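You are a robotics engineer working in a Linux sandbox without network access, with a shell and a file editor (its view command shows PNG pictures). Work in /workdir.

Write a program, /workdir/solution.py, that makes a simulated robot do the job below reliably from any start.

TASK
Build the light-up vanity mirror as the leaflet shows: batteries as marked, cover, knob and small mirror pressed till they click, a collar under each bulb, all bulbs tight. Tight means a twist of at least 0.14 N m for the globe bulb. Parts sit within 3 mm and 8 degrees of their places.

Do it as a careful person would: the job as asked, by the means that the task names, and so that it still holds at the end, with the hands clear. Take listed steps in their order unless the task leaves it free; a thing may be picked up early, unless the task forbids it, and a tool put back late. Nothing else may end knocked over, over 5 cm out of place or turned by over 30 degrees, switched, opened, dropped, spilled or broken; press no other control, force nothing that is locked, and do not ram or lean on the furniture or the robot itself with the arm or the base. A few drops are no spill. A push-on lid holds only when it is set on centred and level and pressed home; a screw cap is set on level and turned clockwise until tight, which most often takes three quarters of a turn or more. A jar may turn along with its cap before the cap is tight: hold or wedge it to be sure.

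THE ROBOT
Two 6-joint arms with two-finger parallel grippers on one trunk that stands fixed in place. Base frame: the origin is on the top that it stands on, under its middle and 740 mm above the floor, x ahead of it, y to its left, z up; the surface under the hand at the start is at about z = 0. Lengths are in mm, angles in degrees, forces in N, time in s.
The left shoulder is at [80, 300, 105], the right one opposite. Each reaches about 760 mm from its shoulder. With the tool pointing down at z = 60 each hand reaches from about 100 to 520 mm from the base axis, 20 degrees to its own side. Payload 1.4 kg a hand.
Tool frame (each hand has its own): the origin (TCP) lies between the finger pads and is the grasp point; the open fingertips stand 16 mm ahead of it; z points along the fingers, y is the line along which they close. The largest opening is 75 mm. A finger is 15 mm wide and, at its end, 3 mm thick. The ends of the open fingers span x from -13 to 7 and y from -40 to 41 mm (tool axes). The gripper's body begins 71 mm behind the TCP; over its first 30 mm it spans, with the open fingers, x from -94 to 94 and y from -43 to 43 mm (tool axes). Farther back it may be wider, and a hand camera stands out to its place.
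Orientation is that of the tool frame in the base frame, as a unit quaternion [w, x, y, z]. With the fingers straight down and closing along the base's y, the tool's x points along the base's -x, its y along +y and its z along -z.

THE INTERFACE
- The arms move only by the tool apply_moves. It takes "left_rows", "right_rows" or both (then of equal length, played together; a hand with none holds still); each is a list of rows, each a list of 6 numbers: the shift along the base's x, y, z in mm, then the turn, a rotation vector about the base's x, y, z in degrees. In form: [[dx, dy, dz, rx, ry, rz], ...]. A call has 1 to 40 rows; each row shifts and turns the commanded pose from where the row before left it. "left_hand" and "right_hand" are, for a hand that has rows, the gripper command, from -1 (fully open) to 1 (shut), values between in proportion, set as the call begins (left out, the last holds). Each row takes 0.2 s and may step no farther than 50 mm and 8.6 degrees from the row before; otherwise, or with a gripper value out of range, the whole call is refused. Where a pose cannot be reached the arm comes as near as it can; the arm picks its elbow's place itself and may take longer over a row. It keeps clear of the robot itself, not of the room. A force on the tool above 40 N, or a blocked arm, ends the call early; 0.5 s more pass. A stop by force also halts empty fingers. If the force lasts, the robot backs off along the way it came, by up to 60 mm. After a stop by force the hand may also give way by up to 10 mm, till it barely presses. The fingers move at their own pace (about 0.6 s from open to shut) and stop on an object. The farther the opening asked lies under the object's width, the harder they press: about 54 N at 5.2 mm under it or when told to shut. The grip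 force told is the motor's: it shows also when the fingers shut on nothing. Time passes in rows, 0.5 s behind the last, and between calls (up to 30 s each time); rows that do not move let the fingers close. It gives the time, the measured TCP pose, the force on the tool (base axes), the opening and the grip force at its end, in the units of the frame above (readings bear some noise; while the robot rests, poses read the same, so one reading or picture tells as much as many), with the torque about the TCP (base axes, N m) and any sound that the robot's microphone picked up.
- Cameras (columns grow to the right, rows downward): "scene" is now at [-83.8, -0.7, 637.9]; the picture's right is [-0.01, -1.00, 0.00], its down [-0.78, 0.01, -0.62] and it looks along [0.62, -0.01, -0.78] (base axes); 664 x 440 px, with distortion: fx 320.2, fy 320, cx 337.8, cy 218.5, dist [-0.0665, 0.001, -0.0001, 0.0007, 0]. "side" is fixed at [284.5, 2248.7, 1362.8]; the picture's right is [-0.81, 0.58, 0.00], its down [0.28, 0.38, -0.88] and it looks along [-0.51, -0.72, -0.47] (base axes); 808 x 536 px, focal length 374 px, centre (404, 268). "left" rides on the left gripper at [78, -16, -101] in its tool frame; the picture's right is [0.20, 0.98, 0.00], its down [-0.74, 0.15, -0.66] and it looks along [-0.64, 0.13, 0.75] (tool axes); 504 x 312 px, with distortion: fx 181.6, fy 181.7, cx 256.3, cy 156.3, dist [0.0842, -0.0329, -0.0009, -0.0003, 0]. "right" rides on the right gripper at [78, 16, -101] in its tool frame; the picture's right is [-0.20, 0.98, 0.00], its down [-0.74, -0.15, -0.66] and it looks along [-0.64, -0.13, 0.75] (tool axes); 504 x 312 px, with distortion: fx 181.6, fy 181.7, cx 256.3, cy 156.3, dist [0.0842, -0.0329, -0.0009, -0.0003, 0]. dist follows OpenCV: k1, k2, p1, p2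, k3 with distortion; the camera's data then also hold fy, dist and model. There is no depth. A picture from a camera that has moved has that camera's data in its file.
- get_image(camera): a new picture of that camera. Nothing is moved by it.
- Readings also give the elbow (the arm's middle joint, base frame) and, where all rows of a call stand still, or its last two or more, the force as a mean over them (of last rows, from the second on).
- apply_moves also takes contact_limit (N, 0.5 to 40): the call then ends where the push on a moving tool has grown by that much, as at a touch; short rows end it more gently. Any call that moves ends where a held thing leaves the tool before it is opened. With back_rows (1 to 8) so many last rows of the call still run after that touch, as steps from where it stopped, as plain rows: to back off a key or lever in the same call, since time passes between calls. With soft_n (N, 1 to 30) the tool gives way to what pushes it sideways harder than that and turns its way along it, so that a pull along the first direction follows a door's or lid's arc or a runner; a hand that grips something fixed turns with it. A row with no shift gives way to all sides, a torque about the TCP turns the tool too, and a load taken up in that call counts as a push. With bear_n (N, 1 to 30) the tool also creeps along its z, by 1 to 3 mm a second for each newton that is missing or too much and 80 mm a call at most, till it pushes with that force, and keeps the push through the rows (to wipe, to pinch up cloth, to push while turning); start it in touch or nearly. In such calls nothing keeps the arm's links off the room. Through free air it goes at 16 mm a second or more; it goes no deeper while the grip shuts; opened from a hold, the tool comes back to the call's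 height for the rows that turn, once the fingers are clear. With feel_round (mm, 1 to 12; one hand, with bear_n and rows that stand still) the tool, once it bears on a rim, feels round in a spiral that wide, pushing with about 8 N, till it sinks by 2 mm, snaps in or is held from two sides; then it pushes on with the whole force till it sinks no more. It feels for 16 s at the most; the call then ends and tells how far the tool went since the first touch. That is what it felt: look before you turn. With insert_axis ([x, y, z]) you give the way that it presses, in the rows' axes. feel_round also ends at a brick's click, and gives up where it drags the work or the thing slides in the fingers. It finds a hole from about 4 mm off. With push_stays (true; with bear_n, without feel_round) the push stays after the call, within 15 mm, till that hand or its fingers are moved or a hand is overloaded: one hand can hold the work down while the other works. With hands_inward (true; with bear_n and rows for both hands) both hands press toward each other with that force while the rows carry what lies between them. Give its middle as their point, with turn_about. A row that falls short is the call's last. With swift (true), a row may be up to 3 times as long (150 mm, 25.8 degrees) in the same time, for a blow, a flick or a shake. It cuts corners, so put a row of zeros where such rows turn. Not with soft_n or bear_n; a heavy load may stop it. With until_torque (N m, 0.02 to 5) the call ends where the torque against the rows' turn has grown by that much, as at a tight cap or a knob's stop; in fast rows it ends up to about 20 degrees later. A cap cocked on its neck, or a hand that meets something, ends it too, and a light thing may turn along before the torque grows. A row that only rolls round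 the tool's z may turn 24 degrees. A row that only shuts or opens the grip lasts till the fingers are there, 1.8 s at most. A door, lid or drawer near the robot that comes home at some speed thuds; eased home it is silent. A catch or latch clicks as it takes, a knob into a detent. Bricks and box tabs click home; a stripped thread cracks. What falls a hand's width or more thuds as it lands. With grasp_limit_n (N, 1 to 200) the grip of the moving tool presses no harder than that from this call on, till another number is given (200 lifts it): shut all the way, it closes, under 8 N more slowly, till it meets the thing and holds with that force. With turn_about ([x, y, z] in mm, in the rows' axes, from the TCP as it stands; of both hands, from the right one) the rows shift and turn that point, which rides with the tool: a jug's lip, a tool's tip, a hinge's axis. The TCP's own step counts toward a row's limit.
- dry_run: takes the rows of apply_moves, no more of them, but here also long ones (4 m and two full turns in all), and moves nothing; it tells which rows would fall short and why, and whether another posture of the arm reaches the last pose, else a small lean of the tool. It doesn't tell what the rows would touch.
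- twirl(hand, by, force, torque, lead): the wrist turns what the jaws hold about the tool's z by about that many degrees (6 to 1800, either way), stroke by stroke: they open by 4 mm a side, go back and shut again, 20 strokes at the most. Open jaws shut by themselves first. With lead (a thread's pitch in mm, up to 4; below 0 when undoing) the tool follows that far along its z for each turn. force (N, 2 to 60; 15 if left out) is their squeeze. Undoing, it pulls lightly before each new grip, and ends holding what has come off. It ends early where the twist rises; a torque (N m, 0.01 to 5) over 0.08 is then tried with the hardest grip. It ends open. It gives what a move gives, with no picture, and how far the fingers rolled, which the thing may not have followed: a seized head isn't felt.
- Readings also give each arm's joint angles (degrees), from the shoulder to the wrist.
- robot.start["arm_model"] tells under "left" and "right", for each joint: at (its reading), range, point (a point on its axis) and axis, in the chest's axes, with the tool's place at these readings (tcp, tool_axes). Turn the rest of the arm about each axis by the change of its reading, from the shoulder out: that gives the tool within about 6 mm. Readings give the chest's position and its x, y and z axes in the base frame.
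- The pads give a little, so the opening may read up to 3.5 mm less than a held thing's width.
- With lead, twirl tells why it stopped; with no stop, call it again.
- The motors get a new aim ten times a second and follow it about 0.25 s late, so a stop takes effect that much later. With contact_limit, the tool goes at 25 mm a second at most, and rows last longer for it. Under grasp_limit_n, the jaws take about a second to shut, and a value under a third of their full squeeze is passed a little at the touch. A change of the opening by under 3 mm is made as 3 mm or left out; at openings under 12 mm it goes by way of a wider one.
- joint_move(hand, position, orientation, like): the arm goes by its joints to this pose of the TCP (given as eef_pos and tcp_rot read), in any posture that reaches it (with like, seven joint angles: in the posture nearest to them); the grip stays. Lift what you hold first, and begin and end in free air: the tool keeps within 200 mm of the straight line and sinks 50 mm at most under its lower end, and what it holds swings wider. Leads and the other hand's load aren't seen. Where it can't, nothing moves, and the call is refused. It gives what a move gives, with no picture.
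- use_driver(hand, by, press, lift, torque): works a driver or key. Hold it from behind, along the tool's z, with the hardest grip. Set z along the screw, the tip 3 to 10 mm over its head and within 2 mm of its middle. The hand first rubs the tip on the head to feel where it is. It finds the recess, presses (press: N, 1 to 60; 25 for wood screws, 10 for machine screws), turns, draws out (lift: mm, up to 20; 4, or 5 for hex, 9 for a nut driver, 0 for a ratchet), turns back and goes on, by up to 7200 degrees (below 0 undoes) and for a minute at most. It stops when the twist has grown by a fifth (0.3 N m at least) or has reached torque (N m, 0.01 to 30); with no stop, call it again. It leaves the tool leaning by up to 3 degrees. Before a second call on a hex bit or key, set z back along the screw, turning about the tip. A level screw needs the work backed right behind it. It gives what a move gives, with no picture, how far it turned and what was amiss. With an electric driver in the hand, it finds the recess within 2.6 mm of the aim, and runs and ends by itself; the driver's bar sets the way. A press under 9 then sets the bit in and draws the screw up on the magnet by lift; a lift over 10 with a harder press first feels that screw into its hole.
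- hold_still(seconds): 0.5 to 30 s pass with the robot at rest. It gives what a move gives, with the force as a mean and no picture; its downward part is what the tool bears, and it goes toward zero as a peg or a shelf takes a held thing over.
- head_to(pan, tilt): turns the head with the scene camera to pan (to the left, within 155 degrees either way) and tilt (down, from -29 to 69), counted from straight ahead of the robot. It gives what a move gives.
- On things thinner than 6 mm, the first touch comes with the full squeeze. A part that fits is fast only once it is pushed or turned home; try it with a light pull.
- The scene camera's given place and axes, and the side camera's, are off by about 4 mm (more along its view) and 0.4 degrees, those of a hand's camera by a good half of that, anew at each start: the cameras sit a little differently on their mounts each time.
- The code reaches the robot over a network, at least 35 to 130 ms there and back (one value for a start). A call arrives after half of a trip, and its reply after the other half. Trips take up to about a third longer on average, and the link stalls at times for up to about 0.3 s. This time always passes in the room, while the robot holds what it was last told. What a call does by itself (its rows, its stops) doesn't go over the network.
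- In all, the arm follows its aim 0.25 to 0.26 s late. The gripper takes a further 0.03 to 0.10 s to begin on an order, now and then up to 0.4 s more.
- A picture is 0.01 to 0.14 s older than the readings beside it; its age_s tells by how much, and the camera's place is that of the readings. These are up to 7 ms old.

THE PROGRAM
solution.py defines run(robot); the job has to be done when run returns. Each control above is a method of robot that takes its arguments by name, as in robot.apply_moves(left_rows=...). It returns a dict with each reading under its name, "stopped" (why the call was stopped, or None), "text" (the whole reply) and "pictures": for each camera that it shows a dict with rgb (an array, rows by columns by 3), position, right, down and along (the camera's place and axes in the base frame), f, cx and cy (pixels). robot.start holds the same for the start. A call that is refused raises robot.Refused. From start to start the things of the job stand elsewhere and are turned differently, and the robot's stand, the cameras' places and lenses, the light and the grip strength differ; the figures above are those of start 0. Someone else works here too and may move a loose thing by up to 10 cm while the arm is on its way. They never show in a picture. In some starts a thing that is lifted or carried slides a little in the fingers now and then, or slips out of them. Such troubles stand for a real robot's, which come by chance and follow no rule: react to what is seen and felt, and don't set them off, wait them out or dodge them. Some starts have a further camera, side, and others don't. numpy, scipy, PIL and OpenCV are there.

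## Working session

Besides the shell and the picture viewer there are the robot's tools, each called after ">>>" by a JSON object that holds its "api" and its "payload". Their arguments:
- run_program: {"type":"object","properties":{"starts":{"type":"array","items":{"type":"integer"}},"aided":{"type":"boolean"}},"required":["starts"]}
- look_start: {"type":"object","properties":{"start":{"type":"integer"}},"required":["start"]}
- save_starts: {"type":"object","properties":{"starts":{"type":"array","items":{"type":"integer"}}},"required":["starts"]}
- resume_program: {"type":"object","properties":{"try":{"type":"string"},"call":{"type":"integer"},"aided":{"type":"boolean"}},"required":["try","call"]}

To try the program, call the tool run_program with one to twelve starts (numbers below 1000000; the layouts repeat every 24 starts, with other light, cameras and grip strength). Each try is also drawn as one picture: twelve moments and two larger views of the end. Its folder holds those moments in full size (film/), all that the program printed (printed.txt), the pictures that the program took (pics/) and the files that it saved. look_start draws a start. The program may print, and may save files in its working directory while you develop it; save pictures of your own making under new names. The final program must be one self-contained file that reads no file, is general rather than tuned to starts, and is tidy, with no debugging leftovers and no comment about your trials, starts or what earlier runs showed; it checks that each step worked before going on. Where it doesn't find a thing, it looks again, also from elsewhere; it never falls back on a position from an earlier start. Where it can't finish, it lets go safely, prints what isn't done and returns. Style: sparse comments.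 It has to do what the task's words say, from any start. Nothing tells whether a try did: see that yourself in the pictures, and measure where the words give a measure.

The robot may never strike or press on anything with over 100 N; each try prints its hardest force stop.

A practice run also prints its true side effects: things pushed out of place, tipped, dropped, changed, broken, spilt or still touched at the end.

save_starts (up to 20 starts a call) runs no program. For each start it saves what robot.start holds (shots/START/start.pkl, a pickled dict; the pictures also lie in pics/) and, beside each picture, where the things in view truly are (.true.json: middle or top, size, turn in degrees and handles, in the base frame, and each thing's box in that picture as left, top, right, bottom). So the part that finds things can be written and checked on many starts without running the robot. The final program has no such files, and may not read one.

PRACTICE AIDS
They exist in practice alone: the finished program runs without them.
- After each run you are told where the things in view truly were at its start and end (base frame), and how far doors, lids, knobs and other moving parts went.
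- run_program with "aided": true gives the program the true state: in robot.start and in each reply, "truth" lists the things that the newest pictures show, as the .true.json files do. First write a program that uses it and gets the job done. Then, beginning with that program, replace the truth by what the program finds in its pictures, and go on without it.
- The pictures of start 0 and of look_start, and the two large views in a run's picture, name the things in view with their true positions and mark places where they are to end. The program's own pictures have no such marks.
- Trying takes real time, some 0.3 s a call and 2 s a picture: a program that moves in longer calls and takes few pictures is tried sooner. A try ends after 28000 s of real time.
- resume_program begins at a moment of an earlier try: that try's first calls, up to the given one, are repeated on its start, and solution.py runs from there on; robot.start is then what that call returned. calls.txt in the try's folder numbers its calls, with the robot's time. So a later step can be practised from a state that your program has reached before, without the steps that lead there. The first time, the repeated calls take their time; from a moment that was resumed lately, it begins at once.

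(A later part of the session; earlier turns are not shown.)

```bash
cd /workdir && cat src/f_bench.py src/e_parts.py
```

```text
# ------------------------------------- the bench: what is where, and getting about

class Bench:
    """Tracks the frame and the arms' errors in one Kalman filter, and plans free moves."""

    def __init__(self, robot):
        self.robot, self.random = robot, np.random.default_rng(0)
        n = len(ERROR_MEAN)
        self.x = np.r_[ERROR_MEAN, ERROR_MEAN, 0, 0, 0]
        self.P = np.diag(np.r_[ERROR_SD, ERROR_SD, 0, 0, 0] ** 2)
        self.slots = {'left': np.arange(n), 'right': np.arange(n, 2 * n)}
        self.arms = [Arm(robot, 'left', self.x[:n]), Arm(robot, 'right', self.x[n:2 * n])]
        self.board, self.surveyed, self.parts, self.seats = None, False, [], []
        self.suspects, self.snags = [], []

    def frame(self, x=None):
        x = self.x[-3:] if x is None else x
        return pose((x[0], x[1], 0)) @ turn(Z, x[2])

    def doubt(self, shift, spin):
        self.P[-3:, -3:] += np.diag([shift, shift, spin]) ** 2

    def other(self, arm):
        return self.arms[arm is self.arms[0]]

    def arm_solids(self, arm, a):
        return [Solid(pose(ball[:3]), (0, 0, 0), ball[3]) for ball in body_balls(arm, a, np.array([[-10, 0, -80, 115.]]))]

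    def solids(self, arm, without=()):
        solids = [Solid(pose((-10, 0, 300)), (60, 300))]
        for a in self.arms:
            solids += [Solid(a.base() @ pose((5, 0, 70)), (52, 70)), Solid(a.base(), (24, 79, 47), 25)]
        if arm:
            solids += self.arm_solids(self.other(arm), self.other(arm).angles())
        if self.board is None:
            return solids + [Solid(pose(), (900, 1500, 125)), Solid(pose((1000, 0, 0)), (490, 1500, 280))]
        solids += board_solids(self.board) + frame_solids(self.frame())
        if arm:
            leaflet = board_solids(self.board)[1]
            solids += [Solid(leaflet.T, leaflet.half, 18)] + [Solid(pose(), (900, 1500, 90))] * (not self.surveyed)
        return solids + [s for part in self.parts if part not in without and not part.holder
                         for s in part.solids()]

    def hand(self, arm, opening=None):
        balls = hand_balls(arm, arm.opening if opening is None else opening)
        return np.vstack([balls, carried(arm.held.T, arm.held.balls)]) if arm.held else balls

    def room(self, arm, a, hand=None, solids=None):
        hand = self.hand(arm) if hand is None else hand
        outer = clearance(body_balls(arm, a, hand), self.solids(arm) if solids is None else solids)
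        return np.minimum(outer, inner_room(a, hand) + 10)

    def route(self, arm, start, goal, hand):
        solids = self.solids(arm)
        ends = self.room(arm, np.array([start, goal]), hand, solids)
        up = lambda a, k: np.clip(a + k * np.array([0, -1, -.2, .2, 0, 0]), LOW + 4, HIGH - 4)
        folded = lambda a: np.r_[a[0], HOME[1:4], a[4:]]
        vias = [[]] + [via for k in (4, 9, 16, 26) for via in
                       ([up(start, k)], [up(goal, k)], [up(start, k), up(goal, k)],
                        [up((start + goal) / 2, k)], [up(start, k), folded(goal)],
                        [folded(start), up(goal, k)])]
        vias += [[up(start, 9), folded(start), folded(goal), up(goal, 9)]]
        vias += [[up(start, 5), np.clip((start + goal) / 2 + self.random.normal(0, 25, 6), LOW + 4, HIGH - 4),
                  up(goal, 5)] for _ in range(40)]
        corners = [np.array([start, *via, goal]) for via in vias]
        best = (-np.inf, None)
        for c in sorted(corners, key=lambda c: norm(np.diff(c, axis=0) * [1, 1, 1, .6, .5, .4], axis=1).sum()):
            path = np.vstack([np.linspace(a, b, int(abs(b - a).max() / 2.5) + 2)[1:] for a, b in zip(c, c[1:])])
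            way = np.cumsum(norm(np.diff(forward(np.vstack([start, path]))[:, :3, 3], axis=0), axis=1))
            need = np.minimum(26, np.minimum(ends[0] + .25 * way, ends[1] + .25 * (way[-1] - way)))
            spare = (self.room(arm, path, hand, solids) - need).min()
            if spare > -3:
                return path
            if spare > best[0]:
                best = (spare, path)
        if best[0] < -14:
            raise Trouble('no free way')
        return best[1]

    def travel(self, arm, goal, rest=1):
        arm.learn(arm.glide(self.route(arm, arm.angles(), goal, self.hand(arm)), rest=rest))

    def park(self, arm):
        if abs(arm.angles() - arm.home).max() > 4:
            self.travel(arm, arm.home, 0)

    def lookouts(self, arm, target, distance, tilt, count=2500):
        """Joint angles from which the camera sees the target above the fingertips."""
        draw = lambda a, b: self.random.uniform(a, b, count)
        T = (pose(target) @ turn(Z, draw(0, 360)) @ turn(Y, 180 - tilt * np.sqrt(draw(0, 1)))
             @ turn(Z, draw(0, 360)) @ pose(np.outer(draw(*distance), -Z))
             @ turn(X, draw(-28, -14)) @ turn(Y, draw(-22, 22)))
        a = arm.solve(T @ inv(arm.mount()))
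        keep = arm.margin(a) > 4
        return a[keep], T[keep]

    def best_lookout(self, arm, a, cost):
        a = a[np.argsort(cost + .1 * norm((a - arm.angles()) * [1, 1, 1, .6, .5, .4], axis=1))]
        for some in np.array_split(a, len(a) // 100 + 1):
            free = self.room(arm, some) > 28
            if free.any():
                return some[free][0]
        return None

    def face(self, arm, target, distance, tilt=60):
        self.park(self.other(arm))
        a, T = self.lookouts(arm, target, distance, tilt)
        a = self.best_lookout(arm, a, angle(T[:, :3, 3] - target, Z)) if len(a) else None
        if a is not None:
            self.travel(arm, a)
        return a is not None

    def blank(self, arm, rgb=None):
        view = View(arm, np.zeros((*arm.size, 3)) if rgb is None else rgb, arm.camera(arm.state(), arm.errors))
        view.block(carried(arm.tool(), group) for group in hand_groups(arm, arm.opening))
        return view

    def snap(self, arm):
        view = self.blank(arm, self.robot.get_image(camera=arm.name)['pictures'][arm.name]['rgb'])
        for a in self.arms:
            balls = body_balls(a, a.angles(), np.array([[-20, 0, -75, 95.]]))
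            view.block([balls[:3], balls[3:8]] + ([] if a is arm else [balls[8:]]))
        return view

    def look(self, arm):
        view = self.snap(arm)
        self.register(view)
        return view

    def register(self, view, slack=1):
        """Correct the filter by the frame's edges, if the view shows enough of them."""
        arm, frame = view.arm, self.frame()
        slots = np.r_[self.slots[arm.name], np.arange(len(self.x) - 3, len(self.x))]
        self.P[slots[:6], slots[:6]] += .012 ** 2
        self.doubt(.05, .02)
        seen_as = lambda x: frame @ inv(self.frame(x[-3:])) @ arm.camera(view.state, x[:-3])
        view.T = guess = seen_as(self.x[slots])
        view.local = None
        H = np.zeros((6, len(self.x)))
        H[:, slots] = np.array([gap(seen_as(self.x[slots] + .01 * e), guess) for e in np.eye(len(slots))]).T / .01
        slack = max(slack, 5 * (view.state[0][2] < -35))
        S = H @ self.P @ H.T + (slack * np.diag([.3] * 3 + [.07] * 3)) ** 2
        probes = apply(frame, PROBES)
        shown = view.shows(probes)
        if shown.sum() < 25:
            return False
        depth = view.depth.copy()
        view.block(part.spheres(arm.tool()) for part in self.parts if part.holder in (None, arm))
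        steps = self.random.multivariate_normal(np.zeros(6), S, 12)
        blur = np.mean([norm(view.project(probes[shown], moved(guess, s)) - view.project(probes[shown]), axis=1)
                        for s in steps])
        if blur > 4:
            view.T = moved(guess, self.search(view, probes, S))
        told, good, total = fit_frame(view, frame, guess, S, (5, 3, 2, 2) if blur > 1.5 else (3, 2, 2))
        step, view.depth = gap(view.T, guess), depth
        view.quality = good, total, step @ np.linalg.solve(S, step)
        if good < max(20, .4 * total) or view.quality[2] > 45:
            view.T = guess
            return False
        gain = self.P @ H.T @ np.linalg.inv(S)
        self.x += gain @ step
        self.P -= gain @ (S - np.linalg.inv(np.linalg.inv(S) + told / 2)) @ gain.T
        self.P = (self.P + self.P.T) / 2
        view.local = inv(frame) @ view.T
        view.T = self.frame() @ view.local
        for part in self.parts:
            if part.place is not None:
                part.T = self.frame() @ part.sitting()
        return True

    def search(self, view, probes, S):
        """A rough camera correction, by ever narrower random draws."""
        mean, spread = np.zeros(6), S * 1.5
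        for blur, count in ((3, 2500), (2, 1000), (1.5, 600), (1, 600)):
            steps = self.random.multivariate_normal(mean, spread, count)
            score = probe_scores(view, apply(inv(moved(view.T, steps)), probes), blur)
            top = steps[np.argsort(-score)[:14]]
            mean, spread = top[0], np.cov(top.T) * .6 + spread * .03
        return mean

    def find_frame(self, view):
        """Look for the frame anywhere on the table."""
        spots = np.array(list(itertools.product(range(150, 560, 12), range(-800, 800, 12), range(-30, 31, 10))))
        spots = spots[view.shows(spots * [1, 1, 0])]
        frames = pose(spots * [1, 1, 0]) @ turn(Z, spots[:, 2])
        score = np.concatenate([probe_scores(view, apply(inv(view.T) @ T, PROBES), 2.5)
                                for T in np.array_split(frames, len(frames) // 2000 + 1)]) if len(spots) else []
        x, P = self.x.copy(), self.P.copy()
        for _ in range(3):
            if not len(spots) or score.max() < .3:
                break
            best = spots[score.argmax()]
            self.x[-3:], self.P[-3:], self.P[:, -3:] = best, 0, 0
            self.doubt(25, 5)
            if self.register(view) and view.quality[0] > max(70, .55 * view.quality[1]):
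                return True
            self.x[:], self.P = x, P.copy()
            score[norm(spots[:, :2] - best[:2], axis=1) < 40] = 0
        return False

    def balance(self, view):
        points = apply(self.frame(), PROBES[PROBE_TONES > 0])
        colours = sample(view.rgb, view.project(points[view.shows(points)]))
        view.arm.white = np.percentile(colours, 65, axis=0).astype(np.float32)
        view.maps = {}

    def gauge(self, arm, rgb):
        """Place the camera on the hand by the outline of the open fingers."""
        slots, view = self.slots[arm.name][23:29], View(arm, rgb, arm.mount())
        points, tangents, outward = finger_edges(arm.opening)
        information, shift = np.diag(ERROR_SD[23:29] ** -2), np.zeros(6)
        for reach in (6, 4, 3, 2):
            found, n, strength, _ = view.edges(points, tangents, outward, 'light', 1, reach)
            residuals = lambda x: ((view.project(points, moved(view.T, x)) - found) * n).sum(1)[strength > .025]
            x, told, r = solve_pose(residuals, 6, information, -shift, reach / 5, 3)
            shift, view.T = shift + x, moved(view.T, x)
        if (abs(r) < .4).sum() > 35:
            self.x[slots] = shift
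            self.P[np.ix_(slots, slots)] = np.linalg.inv(information + told / 2)

    def calibrate(self):
        for arm in self.arms:
            self.gauge(arm, self.robot.start['pictures'][arm.name]['rgb'])
            arm.glide(np.linspace(arm.angles(), arm.angles() - [0, 12, 0, 0, 0, 0], 4)[1:])
            arm.glide(np.linspace(arm.angles(), arm.home, 20)[1:], **{f'{arm.name}_hand': .9})
        for y, x in ((150, 280), (450, 280), (-200, 280), (-500, 280), (0, 200), (300, 380), (650, 250),
                     (-300, 380), (100, 400), (-700, 250)):
            arm = self.arms[y < 0]
            if self.face(arm, np.array([x, y, 0.]), (380, 460), 45) and self.find_frame(view := self.snap(arm)):
                break
            self.park(arm)
        else:
            raise Trouble('the mirror frame is not to be seen')
        self.board, views = self.frame(), [view]
        for arm in (arm, self.other(arm)):
            self.park(self.other(arm))
            taken = np.zeros((0, 6))
            for k in range(9):
                middle = apply(self.frame(), [(-30, 0, 30)])[0]
                a, T = self.lookouts(arm, middle, (340, 520) if k < 2 else (220, 420), 58, 6000)
                novelty = norm((a[:, None] - taken) * [1, 1, 1, 1, 1, .6], axis=2).min(1, initial=90)
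                a = self.best_lookout(arm, a, .025 * angle(T[:, :3, 3] - middle, Z) ** 2 - novelty) if len(a) else None
                if a is None:
                    continue
                self.travel(arm, a)
                view = self.snap(arm)
                if self.register(view):
                    self.balance(view)
                    views.append(view)
                    self.board = self.frame()
                taken = np.vstack([taken, a])
                if sum(v.arm is arm for v in views) >= 6:
                    break
        return views

    def cells(self, on_frame=False):
        cells = apply(self.board, spots(range(-320, 281, 25), range(-525, 526, 25), 20))
        free = clearance(np.c_[cells + 40 * Z, 0 * cells[:, 0]][:, None], self.solids(None, self.parts)) > 0
        return cells[free & (cells[:, 0] > 0) & (on_frame | (frame_solids(self.frame())[0].distance(cells) > 0))]

    def survey(self, cells):
        """Pictures that show each of the cells from two or more places."""
        need, views = np.full(len(cells), 1.5), []

        def worth(T):
            sight = T[..., None, :3, 3] - cells
            far = norm(sight, axis=-1)
            hidden = np.any([board_solids(self.board)[1].distance(cells + k * sight) < 10 for k in (.15, .35, .6)], 0)
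            return np.minimum(1, (330 / far) ** 2 * (sight[..., 2] / far) ** 1.5) * ~hidden

        for arm in sorted(self.arms, key=lambda a: abs(a.angles() - a.home).max() < 4):
            own = cells[:, 1] * arm.foot[1, 3] > 0
            if not own.any():
                continue
            self.park(self.other(arm))
            targets = self.random.choice(cells[own], 70)
            a, T = map(np.concatenate, zip(*(self.lookouts(arm, t, (230, 380), 60, 150) for t in targets)))
            keep = self.random.permutation(len(a))[:500]
            keep = keep[self.room(arm, a[keep]) > 40]
            a, T = a[keep], T[keep]
            blank = self.blank(arm)
            p = apply(inv(T), cells)
            gives = worth(T) * blank.shows(apply(blank.T, p.reshape(-1, 3)).reshape(p.shape))
            gives *= gives > .15
            for _ in range(8):
                gain = np.minimum(gives, need)[:, own].sum(1)
                if not len(gain) or gain.max() < 9:
                    break
                best = (gain - .05 * norm(a - arm.angles(), axis=1)).argmax()
                self.travel(arm, a[best])
                views.append(self.look(arm))
                need = np.maximum(0, need - gives[best] * views[-1].shows(cells))
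                gives[norm(T[:, :3, 3] - T[best, :3, 3], axis=1) < 70] = 0
        self.surveyed = True
        return views


# ------------------------------------------------------------------- parts

DOWN = pose(R=np.diag([-1, 1, -1]))


Grasp = collections.namedtuple('Grasp', 'T cost width spread')


def combinations(*ranges):
    return np.array(list(itertools.product(*ranges)), float).T


def ring_of(radius, ball, count):
    return np.c_[radius * circle(count), np.full(count, ball)]


def spots(xs, ys, z):
    return combinations(xs, ys, [z]).T


class Part:
    """T is the pose in the room, or in the tool while held; place is the pose on the frame once fitted.

    seat, lodge and rim are the heights of its middle when home, set in loosely, and first touching.
    """
    turns = np.arange(0, 360, 15)
    tilts = np.array([0, 10, -10, 20, -20, 30, -30, 38, -38, 45, -45])
    grip, count, rings, yaws, wobble, stem, span = 45, 1, (), (0,), 5, 0, 0
    clicks, slack, tips, twins = True, (1, 1), 2.8, turn(Z, range(0, 360, 2))

    def __init__(self, T):
        self.T, self.holder, self.place, self.score, self.failures = T, None, None, 1, 0
        self.turned, self.fast = 0, False

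    def sitting(self):
        """The pose on the frame as far as it has been pressed or turned home."""
        return raised(self.place, (self.lodge - self.seat) * max(0, 1 - self.turned / THREAD - self.fast))

    def solids(self, T=None):
        T = self.T if T is None else T
        return [Solid(T @ s.T, s.half, s.pad, profile=s.profile) for s in self.shape]

    def outline(self, T, eye):
        solids, rows = self.solids(T), []
        for solid in solids:
            p, tangents, outward = solid.outline(eye)
            ray = p + unit(eye - p) * np.arange(-12, 46, 4)[:, None, None]
            clear = np.all([(s.distance(ray) > -.5).all(0) for s in solids if s is not solid] + [p[:, 0] < np.inf], 0)
            rows.append((p[clear], tangents[clear], outward[clear]))
        out, axis = circle(24) @ solids[0].T[:3, :3].T, solids[0].T[:3, 2]
        for radius, height in self.rings:
            p = T[:3, 3] + radius * out + height * axis
            ray = p + unit(eye - p) * np.arange(3, 40, 4)[:, None, None]
            clear = np.all([(s.distance(ray) > .6).all(0) for s in solids], 0)
            rows.append((p[clear], np.cross(out, axis)[clear], unit(out + axis * np.sign(height))[clear]))
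        return tuple(map(np.vstack, zip(*rows)))

    def spheres(self, tool):
        return carried(tool @ self.T if self.holder else self.T, self.balls)

    def overlaps(self, other):
        return clearance(self.spheres(None), other.solids(), False) < -5

    def alike(self):
        """The turns that leave the part looking the same."""
        return turn(Z, self.turns)

    def rests(self):
        """The ways to lie on a level spot."""
        return pose(self.half * Z) @ turn(Z, [yaw for yaw in self.yaws if yaw % 30 == 0])

    def pinches(self, width, spins, places=(0,), leans=(0,), extra=0):
        spin, tilt, place, lean = combinations(spins, self.tilts, places, leans)
        height = self.tips - self.half + 6 * np.cos(np.radians(tilt)) + 5 * abs(np.sin(np.radians(tilt)))
        G = (pose(np.outer(place, X)) @ turn(X, lean) @ turn(Z, spin) @ pose(np.outer(height, Z))
             @ turn(Y, tilt) @ DOWN @ pose((-2, 0, -10)))
        cost = extra + .012 * tilt ** 2 + .03 * lean ** 2 + .4 * abs(place)
        return [Grasp(G, cost, width, min(75, width + 20)), Grasp(G, cost + 7, width, width + 11)]

    def grasps(self, final):
        """Families of tool poses in the part's axes; some do only for moving it elsewhere."""
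        return self.pinches(self.width, self.turns)


class Battery(Part):
    """Lies along x, with the plus end ahead."""
    name, width, half, seat, lodge, rim = 'battery', 14, 7, 37, 41, 49
    count, yaws, span, slack, tips, twins = 3, range(0, 360, 15), 24, (.8, 2), 5, turn(X, range(-40, 41, 2))
    shape, rings = [lathed((7, -24.6), (7, 23.8), T=turn(Y, 90))], [(7, -24.6), (7, 11), (7, 23.8)]
    balls = beads((-19, 0, 0), (19, 0, 0), 7, 6)
    marks = [('blue', .7, spots((-21, -13, -3, 7.5), (-1, 1), 6)), ('gold', .3, spots((14.5, 21), (-1, 1), 6)),
             ('blue', -.5, spots((-18, -6, 6, 20), (-13, 13), 0)), ('blue', -.3, spots((-29, 14.5), (0,), 6))]

    def alike(self):
        return turn(X, [0, 10, -10, 20, -20, 30, -30])

    def grasps(self, final):
        across = self.pinches(self.width, (0, 180), leans=(0, 10, -10, 20, -20))
        return across if final else across + self.pinches(49.5, (90, 270), extra=10)


class Cover(Part):
    name, width, half, seat, lodge, rim = 'cover', 30, 10, 40, 43, 53
    turns, slack, tips, twins = np.array([0, 180]), (.8, 1.4), 6, turn(Z, [0, 180])
    yaws, span, shape = range(0, 180, 5), 97, [Solid(pose(), (97.3, 13.8, 9), 1)]
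    balls = np.vstack([beads((-89, y, 0), (89, y, 0), 10, 14) for y in (5, -5)])
    marks = [('pink', 1, spots(np.linspace(-92, 92, 9), (-8, 8), 8)),
             ('pink', -.8, spots(np.linspace(-80, 80, 5), (-29, 29), 2)), ('pink', -.2, spots((-110, 110), (0,), 2))]

    def grasps(self, final):
        """The camera should see the end on its own side, which tells the place along the cover best."""
        families = self.pinches(self.width, self.turns, (0, 15, -15, 34, -34, 60, -60, 85, -85))
        ends = apply(inv(families[0].T), [(98, 0, 10), (-98, 0, 10)])[..., 0].max(1)
        return [family._replace(cost=family.cost + final * (22 * (ends > 68) - 12)) for family in families]


class Knob(Part):
    name, width, half, seat, lodge, rim = 'knob', 26, 8, 39, 41, 48
    shape, balls = [lathed((12.4, -8), (12.4, 8))], ring_of(5, 8, 6)
    marks = [('gold', 1, np.vstack([8 * circle(8), 3 * circle(3)]) + 4 * Z), ('gold', -.9, 22 * circle(12))]


class Mirror(Part):
    name, width, half, seat, lodge, rim = 'small mirror', 56, 7, 40, 42, 49
    shape, balls, rings = [lathed((28, -7), (28, 5.8), (24.5, 7))], ring_of(21, 7, 14), [(24.5, 7)]
    marks = [('pink', 1.3, 26.8 * circle(20) + 5 * Z), ('pink', -1, 15 * circle(8) + 7 * Z),
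             ('pink', -.7, 38 * circle(12))]


class Collar(Part):
    name, width, half, seat, lodge, rim = 'collar', 44, 9, 39, 39, 59
    count, clicks, balls = 6, False, ring_of(13, 9, 10)
    shape, rings = [lathed((20.8, -9), (21.8, -4), (21.8, 2), (18.7, 9))], [(11.4, 9), (18.7, 9)]
    marks = [('gold', 1, 17.5 * circle(14) + 7 * Z), ('gold', -.6, 32 * circle(12))]


class Bulb(Part):
    """The origin is the globe's middle, and the thread points down its z."""
    name, width, half, seat, lodge, rim = 'bulb', 40, 20, 78, 86, 93.5
    count, clicks, wobble, stem = 6, False, 2.5, 43
    shape = [Solid(pose(), (0, 0, 0), 20), lathed((12.2, -28), (13.2, -27), (13.2, -14)),
             lathed((2.5, -45.5), (6.5, -41.5), (6.5, -28))]
    balls = np.array([[0, 0, 0, 20], [0, 0, -20, 12], [0, 0, -33, 7], [0, 0, -39, 7.]])
    marks = [('white', 1, np.vstack([9 * circle(6), [(0, 0, 9), (0, 0, -9), (0, 0, -22)]]))]

    def grasps(self, final):
        def family(tilts, skews, station, depth, cost, width, spread):
            spin, tilt, skew = combinations(self.turns, tilts, skews)
            G = (pose(-station * Z) @ turn(Z, spin) @ turn(Y, tilt) @ DOWN @ turn(Z, skew)
                 @ pose((depth / 6 - 2.5, 0, depth - 16)))
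            return Grasp(G, cost + .1 * abs(skew) + final * np.clip(.7 * (tilt + 25), 0, 30), width, spread)

        if final:
            tilts = range(-60, 61, 5)
            return [family(tilts, [0], 0, 12, 0, 40, 60), family(tilts, [0], 0, 7, 7, 40, 50)]
        tilts = [sign * t for t in (0, 30, 47, 60, 74, 88, 102, 116, 130) for sign in (1, -1)]
        return [family(tilts, [0], 0, 12, 0, 40, 60), family(tilts[4:12], (0, 25, -25), 0, 5.5, 7, 40, 49),
                family(tilts[4:12], [0], 36, 4, 12, 13.8, 24)]

    def rests(self):
        return pose(self.half * Z) @ turn(Z, np.arange(0, 360, 30)) @ turn(Y, 73.5)
```

```bash
cd /workdir && cat src/e_pfind.py src/d_sight.py; ls dev; cat dev/mk.sh; free -g; nproc
```

```text
KINDS = (Battery, Cover, Mirror, Collar, Knob, Bulb)


# ------------------------------------------------------------ finding parts

def sharpness(view, centres):
    sight = view.T[:3, 3] - centres
    return np.minimum(2, (300 / norm(sight, axis=-1)) ** 2) * np.clip(unit(sight)[..., 2], .05, 1)


def pooled(views, centres, measure):
    """The mean over the views of a score, each weighted by how well it shows the spot."""
    total, weights = np.zeros(len(centres)), np.full(len(centres), .06)
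    for view in views:
        weight = sharpness(view, centres)
        uv = view.project(centres)
        some = (weight > .12) & (uv > -30).all(1) & (uv < np.add(view.depth.shape[::-1], 30)).all(1)
        if some.any():
            score, share = measure(view, some)
            weight = weight[some] * np.clip(2 * share - .7, 0, 1)
            total[some] += weight * score
            weights[some] += weight
    return total / weights


def colour_scores(marks, T, views):
    def measure(view, some):
        score, share = 0, 1
        for colour, weight, points in marks:
            p = apply(T[some], points)
            uv = view.project(p)
            seen = view.shows(p, uv)
            score = score + weight * (sample(view.map(colour), uv) * seen).sum(1) / (seen.sum(1) + 1e-6)
            share = np.minimum(share, seen.mean(1) + .2 * (weight < 0))
        return score, share
    return pooled(views, T[:, :3, 3], measure)


def slope_scores(view, p, outward):
    """How well the picture's slopes run across the outlines p."""
    uv = view.project(p)
    n = unit(view.project(p + outward) - uv)
    g, seen = sample(view.map('slope'), uv), view.shows(p, uv)
    across = (abs((g * n).sum(-1)) - abs(g[..., 0] * n[..., 1] - g[..., 1] * n[..., 0])) / (norm(g, axis=-1) + .015)
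    return (across * seen).sum(-1) / (seen.sum(-1) + 1e-6), seen.mean(-1)


def globe_scores(centres, views):
    def measure(view, some):
        sight = unit(centres[some] - view.T[:3, 3])[:, None]
        u = unit(np.cross(sight, [1, .1, 0]))
        out = circle(18)[:, :1] * u + circle(18)[:, 1:2] * np.cross(sight, u)
        return slope_scores(view, centres[some, None] + 20 * out, out)
    return pooled(views, centres, measure)


def peaks(scores, centres, apart, count, least):
    scores, found = scores.copy(), []
    while len(found) < count and len(scores) and scores.max() > least:
        found.append(scores.argmax())
        scores[norm(centres - centres[found[-1]], axis=1) < apart] = -9
    return found


def neck_poses(centre, views):
    """The likeliest ways for a bulb's neck to point from a globe at centre."""
    ways = [(yaw, tilt) for yaw in range(0, 360, 10) for tilt in (74, 60)] + [(0, 0)] * int(centre[2] > 45)
    T = np.array([pose(centre) @ turn(Z, yaw) @ turn(Y, tilt) for yaw, tilt in ways])
    stations = np.array([(-19, 12), (-23, 12), (-27, 12), (-33, 6.8), (-37, 6.8), (-41, 6.8)])

    def measure(view, some):
        axis, sight = T[some, :3, 2], unit(centre - view.T[:3, 3])
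        side = unit(np.cross(axis, sight))[:, None]
        out = np.concatenate([side * s + 0 * stations[:, :1] for s in (1, -1)], 1)
        p = centre + np.tile(axis[:, None] * stations[:, :1], (1, 2, 1)) + out * np.tile(stations[:, 1:], (2, 1))
        open_air = norm(np.cross(p - centre, sight), axis=-1) > 22
        each, seen = slope_scores(view, p[..., None, :], out[..., None, :])
        return (each * open_air + .25 * ~open_air).mean(1), seen.mean(1)

    score = (pooled(views, T[:, :3, 3], measure)
             + .4 * colour_scores([('white', 1, spots((-6, 0, 6), (-6, 6), -24))], T, views))
    return T[peaks(score, T[:, :3, 2], .7, 3, score.max() - .3)]


def fit_part(part, T, views, mean, spread, reaches):
    """Fit the outline to the views; gives the pose and the share of the outline that is found."""
    information = np.diag([10.] * 7)
    information[:6, :6] = np.linalg.inv(spread if np.ndim(spread) == 2 else np.diag(spread) ** 2)
    for reach in reaches:
        data = []
        for view in views:
            p, tangents, outward = part.outline(T, view.T[:3, 3])
            found, n, strength, shown = view.edges(p, tangents, outward, 'tones', 0, reach)
            good = strength > .022
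            data.append((view, apply(inv(T), p[good]), found[good], n[good], shown.sum()))

        def residuals(x):
            S = moved(T, x[:6])
            return np.concatenate([((v.project(apply(S, p)) - found) * n).sum(1) + x[6] for v, p, found, n, _ in data])

        x, told, r = solve_pose(residuals, 7, information, np.r_[gap(mean, T), 0], reach / 4, 2)
        T = moved(T, x[:6])
    return T, (abs(r) < .7).sum() * (1 + part.stem / 160) / (sum(d[4] + part.stem / 2 for d in data) + 8)


def promising(part, T, view, shifts, spins):
    """Those shifts and turns of T whose outlines follow the picture's slopes best."""
    starts = []
    for spin in spins:
        S = moved(T, np.r_[0, 0, 0, spin])
        p, _, outward = part.outline(S, view.T[:3, 3])
        score, seen = slope_scores(view, p + shifts[:, None], outward)
        score = score * (seen > .2) + .3 * colour_scores(part.marks, pose(shifts) @ S, [view]) - .002 * norm(spin)
        starts += [(score[i], pose(shifts[i]) @ S) for i in peaks(score, shifts, 2.5, 3, 0)]
    return [S for _, S in sorted(starts, key=lambda start: -start[0])[:14]]


def best_views(part, T, views, count):
    rim = apply(T, part.balls[:, :3])
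    worth = [sharpness(v, T[:3, 3]) * v.shows(np.vstack([rim + 9 * d for d in (X, -X, Y, -Y)])).mean() ** 2 for v in views]
    return [views[i] for i in np.argsort(worth)[::-1][:count] if worth[i] > .08]


# ---------------------------------------------------------------- pictures

def sample(image, uv):
    flat = np.nan_to_num(uv, nan=-9).reshape(-1, 2).astype(np.float32)
    count = len(flat)
    grid = np.resize(flat, (count // 512 + 1, 512, 2))
    values = cv2.remap(image, grid, None, cv2.INTER_LINEAR)
    return values.reshape(-1, *image.shape[2:])[:count].reshape(uv.shape[:-1] + image.shape[2:])


class View:
    """A picture of a hand camera with its pose, and what blocks its sight."""

    def __init__(self, arm, rgb, T):
        self.arm, self.T, self.local, self.quality = arm, T, None, (0, 0, 0)
        self.state, self.opening = arm.state(), arm.opening
        self.rgb = cv2.GaussianBlur(rgb.astype(np.float32), (0, 0), .6)
        self.depth = np.zeros(rgb.shape[:2], np.float32)
        self.depth[2:-2, 2:-2] = 5000
        self.maps = {}

    def project(self, points, T=None):
        T = self.T if T is None else T
        return self.image_of((points - T[:3, 3]) @ T[:3, :3])

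    def image_of(self, p):
        fx, fy, cx, cy, (k1, k2, p1, p2, _) = self.arm.lens
        z = np.maximum(p[..., 2], 1e-3)
        x, y = p[..., 0] / z, p[..., 1] / z
        r = x * x + y * y
        g = np.where(r < 2.7, 1 + k1 * r + k2 * r * r, 9)
        uv = np.stack([fx * (x * g + 2 * p1 * x * y + p2 * (r + 2 * x * x)) + cx,
                       fy * (y * g + p1 * (r + 2 * y * y) + 2 * p2 * x * y) + cy], -1)
        return np.clip(uv, -999, 1999)

    def block(self, groups):
        """Hide what lies behind each group of balls."""
        around = circle(10)
        for balls in groups:
            p = (balls[:, :3] - self.T[:3, 3]) @ self.T[:3, :3]
            seen = (p[:, 2] > balls[:, 3]) & (p[:, 2] > .45 * norm(p, axis=1))
            if not seen.any():
                continue
            p, radii = p[seen], balls[seen, 3]
            u = unit(np.cross(p, [.01, 1, 0]))
            rim = around[:, :1, None] * u + around[:, 1:2, None] * unit(np.cross(p, u))
            rim = p + rim * radii[:, None] * 1.1
            rim[..., 2] = np.maximum(rim[..., 2], norm(rim[..., :2], axis=-1) / 1.64)
            mask = np.zeros(self.depth.shape, np.uint8)
            hull = cv2.convexHull(self.image_of(rim).reshape(-1, 2).round().astype(np.int32))
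            cv2.fillConvexPoly(mask, hull, 1)
            self.depth[mask > 0] = np.minimum(self.depth[mask > 0], norm(p, axis=1).min())

    def shows(self, points, uv=None):
        uv = self.project(points) if uv is None else uv
        column = np.clip(uv[..., 0] + .5, 0, self.depth.shape[1] - 1).astype(int)
        row = np.clip(uv[..., 1] + .5, 0, self.depth.shape[0] - 1).astype(int)
        return self.depth[row, column] > norm(points - self.T[:3, 3], axis=-1)

    def map(self, name):
        if name not in self.maps:
            self.maps[name] = COLOURS[name](*np.moveaxis(self.rgb / self.arm.white + .04, 2, 0)).astype(np.float32)
        return self.maps[name]

    def edges(self, points, tangents, outward, colour, kind, reach):
        """Search across each point for a rise (1), a fall (-1), either (0) or a line (2)."""
        uv = self.project(points)
        t = self.project(points + .5 * tangents) - uv
        n = unit(t[:, ::-1] * [-1, 1])
        n *= np.sign(((self.project(points + .5 * outward) - uv) * n).sum(1))[:, None]
        steps = np.arange(-reach - 2, reach + 2.01, .5)
        line = uv[:, None] + steps[:, None] * n[:, None]
        values = sample(self.map(colour), line)
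        rise = values[:, 5:-3] - values[:, 3:-5]
        if kind == 2:
            left, right = values[:, :-8], values[:, 8:]
            strength = values[:, 4:-4] - np.maximum(left, right) / 2 - (left + right) / 4
        else:
            strength = kind * rise if kind else norm(rise, axis=-1)
        steps = steps[4:-4]
        strength = strength * self.shows(points[:, None], line[:, 4:-4])
        inner = strength[:, 1:-1]
        crest = inner * (inner >= strength[:, :-2]) * (inner >= strength[:, 2:])
        best = (crest * np.exp(-.5 * (steps[1:-1] / reach) ** 2)).argmax(1) + 1
        a, b, c = (strength[np.arange(len(uv)), best + k] for k in (-1, 0, 1))
        found = uv + (steps[best] + (a - c) / 4 / np.minimum(a - 2 * b + c, -1e-6))[:, None] * n
        shown = self.shows(points, uv + 1.5 * n) & self.shows(points, uv - 1.5 * n)
        return found, n, np.where(shown & (b >= a) & (b >= c), b, 0), shown


def exposure(g):
    return np.percentile(g[::4, ::4], 90)


COLOURS = {
    'light': lambda r, g, b: (r + g + b) / 3 / exposure(g),
    'tones': lambda r, g, b: np.dstack([(r + g + b) / 3, 2 * (r - g), 1.5 * (g - b)]) / exposure(g),
    'warm': lambda r, g, b: np.log(np.sqrt(r * g) / b),
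    'gold': lambda r, g, b: np.clip(np.log(g / b) / .35 - .3, 0, 1),
    'pink': lambda r, g, b: np.clip((np.log(r / g) - .9 * np.log(g / b)) / .11 - .4, 0, 1),
    'red': lambda r, g, b: np.clip(np.log(r / g) / .6, 0, 1),
    'blue': lambda r, g, b: np.clip(np.log(b / r) / .4 - .3, 0, 1),
    'white': lambda r, g, b: (np.clip(g / exposure(g) / .2 - 2.2, 0, 1)
                              * np.clip(2 - np.hypot(np.log(r / g), np.log(g / b)) / .12, 0, 1)),
    'slope': lambda r, g, b: np.dstack(np.gradient(cv2.GaussianBlur((r + g + b) / 3 / exposure(g), (0, 0), .7))[::-1]),
}


def hand_groups(arm, opening):
    """The hand as a few convex pieces, a little enlarged."""
    z = FINGER[:, 2]
    groups = [PALM[:9] + [0, 0, 0, 4]]
    for flip in (1, -1):
        side = (FINGER + [0, opening / 2, 0, 2]) * [1, flip, 1, 1]
        groups += [side[z > -10], side[z < -5]]
    return groups


def finger_edges(opening):
    z, back = np.linspace(14, -22, 19), np.linspace(13, -22, 12)
    lines = [(np.c_[7 + 0 * z, np.interp(z, [-22, -10, 0, 8, 14], [11.2, 6.7, 5, 3.6, 2.4]), z], (.3, 1, 0)),
             (np.c_[np.interp(back, [-22, 0, 13], [-32.7, -17.8, -6.7]), 0 * back, back], -Y),
             (np.linspace((5, 0, 15.5), (-1, 0, 15.5), 5), -Y)]
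    rows = [((p + opening / 2 * Y) * flip, unit(np.gradient(p, axis=0)) * flip, 0 * p + np.multiply(out, flip))
            for p, out in lines for flip in ([1, 1, 1], [1, -1, 1])]
    return map(np.vstack, zip(*rows))


def solve_pose(residuals, count, information, mean, scale, rounds=4):
    """Robust Gauss-Newton with a Gaussian prior; gives the values and what the data told."""
    x = np.zeros(count)
    for _ in range(rounds):
        r = residuals(x)
        J = np.array([residuals(x + .01 * e) - r for e in np.eye(count)]).T / .01
        weight = 1 / (1 + (r / scale) ** 2) / (.15 + scale ** 2)
        told = J.T @ (weight[:, None] * J)
        x = x + np.linalg.solve(told + information, information @ (mean - x) - J.T @ (weight * r))
    return x, told, residuals(x)


# --------------------------------------------------- the frame as a landmark

def frame_lines():
    def run(a, b, outward, count):
        return np.linspace(a, b, count), np.tile(outward, (count, 1))

    holes = [(np.add((*xy, SOCKET_TOP), 7.05 * circle(14)), circle(14)) for xy in SOCKETS]
    floor = [run((x + s * 6.8, y - 8, 31), (x + s * 6.8, y + 12, 31), s * X, 4)
             for x, y in BAYS for s in (1, -1)]
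    rim = ([run((x, -100, 32.3), (x, 100, 32.3), X, 24) for x in (-66.3, 119.1)]
           + [run((-60, y, 32.3), (115, y, 32.3), Y, 22) for y in (-106.4, 106.4)])
    sides = ([run((130 * s, -160, 29.3), (130 * s, 160, 29.3), s * X, 24) for s in (1, -1)]
             + [run((-120, 169 * s, 29.3), (120, 169 * s, 29.3), s * Y, 20) for s in (1, -1)])
    return [(*map(np.vstack, zip(*lines)), colour, kind, least) for lines, colour, kind, least in
            ((holes + floor, 'light', 1, .06), (rim, 'warm', 2, .03), (sides, 'light', -1, .05))]


def frame_probes():
    dark = [(*xy, 50) for xy in SOCKETS] * 3 + [(-100, y, 31) for y in range(-60, 130, 10)]
    white = ([(x, y, 30) for x in (-75, -9, 62, 122) for y in (-160, -138, -118, 118, 138, 160)]
             + [(x, y, 30) for x in (-122, -79) for y in range(-160, 161, 20)]
             + [p for xy in SOCKETS for p in np.add((*xy, 50), 10 * circle(4))])
    grey = [(x, y, 15) for x in range(-120, 121, 30) for y in (-184, 184)]
    return np.array(dark + white + grey, float), np.repeat([-1.5, 1, -.5], [len(dark), len(white), len(grey)])


FRAME_LINES, (PROBES, PROBE_TONES) = frame_lines(), frame_probes()


def probe_scores(view, p, blur):
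    """How well the frame's dark and light spots, given in camera axes, match the picture."""
    uv = view.image_of(p)
    seen = view.shows(view.T[:3, 3] + norm(p, axis=-1)[..., None] * Z, uv)
    tones = sample(np.log(cv2.GaussianBlur(view.map('light'), (0, 0), blur) + .1), uv)
    count = seen.sum(-1, keepdims=True) + 1e-6
    a, b = ((v - (v * seen).sum(-1, keepdims=True) / count) * seen for v in (tones, PROBE_TONES))
    match = (a * b).sum(-1) / np.sqrt((a * a + .01 * seen).sum(-1) * (b * b).sum(-1) + 1e-9)
    return match * np.minimum(1, count[:, 0] / 70) ** .5


def fit_frame(view, frame, guess, spread, reaches):
    """Move the view's camera, within the given covariance, onto the frame's edges."""
    information = np.linalg.inv(spread)
    for reach in reaches:
        data, shown_count = [], 0
        for points, outward, colour, kind, least in FRAME_LINES:
            points, outward = apply(frame, points), outward @ frame[:3, :3].T
            found, n, strength, shown = view.edges(points, np.cross(outward, Z), outward, colour, kind, reach)
            if kind == -1:
                shown &= ((view.T[:3, 3] - points) * outward).sum(1) < -10
            good = shown & (strength > least)
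            data.append((points[good], found[good], n[good]))
            shown_count += shown.sum()
        points, found, n = map(np.vstack, zip(*data))
        residuals = lambda x: ((view.project(points, moved(view.T, x)) - found) * n).sum(1)
        x, told, r = solve_pose(residuals, 6, information, gap(guess, view.T), reach / 7, 3)
        view.T = moved(view.T, x)
    return told, (abs(r) < .5).sum(), shown_count
b5.py
b6.py
b7.py
ba.py
base0.py
brief.sh
c1.py
c2.py
c3.py
c4.py
c5.py
c6.py
c7.py
c8.py
c9.py
e1.py
e2.py
e3.py
e4.py
e5.py
ed.py
err.py
err2.py
err3.py
err4.py
f1.py
fake.py
geo0.py
h1.py
harness.py
kin0.py
l1.py
lib.py
lib0.py
mk.sh
mont.py
ov.py
p1.py
p2.py
p3.py
seg.sh
show.py
src_old
t1.py
t10.py
t2.py
t3.py
t4.py
t5.py
t6.py
t7.py
t8.py
t9.py
vis0.py
x1.py
x2.py
x3.py
x4.py
x5.py
x6.py
x7.py
x8.py
y1.py
y2.py
#!/bin/bash
# mk.sh [extra python line]
cd /workdir; cat src/[a-z]_*.py dev/harness.py > solution.py; [ -n "$1" ] && echo "$1" >> solution.py; python -c "import ast;ast.parse(open('solution.py').read())"
               total        used        free      shared  buff/cache   available
Mem:               3           0           3           0           0           3
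Swap:              0           0           0
2
```

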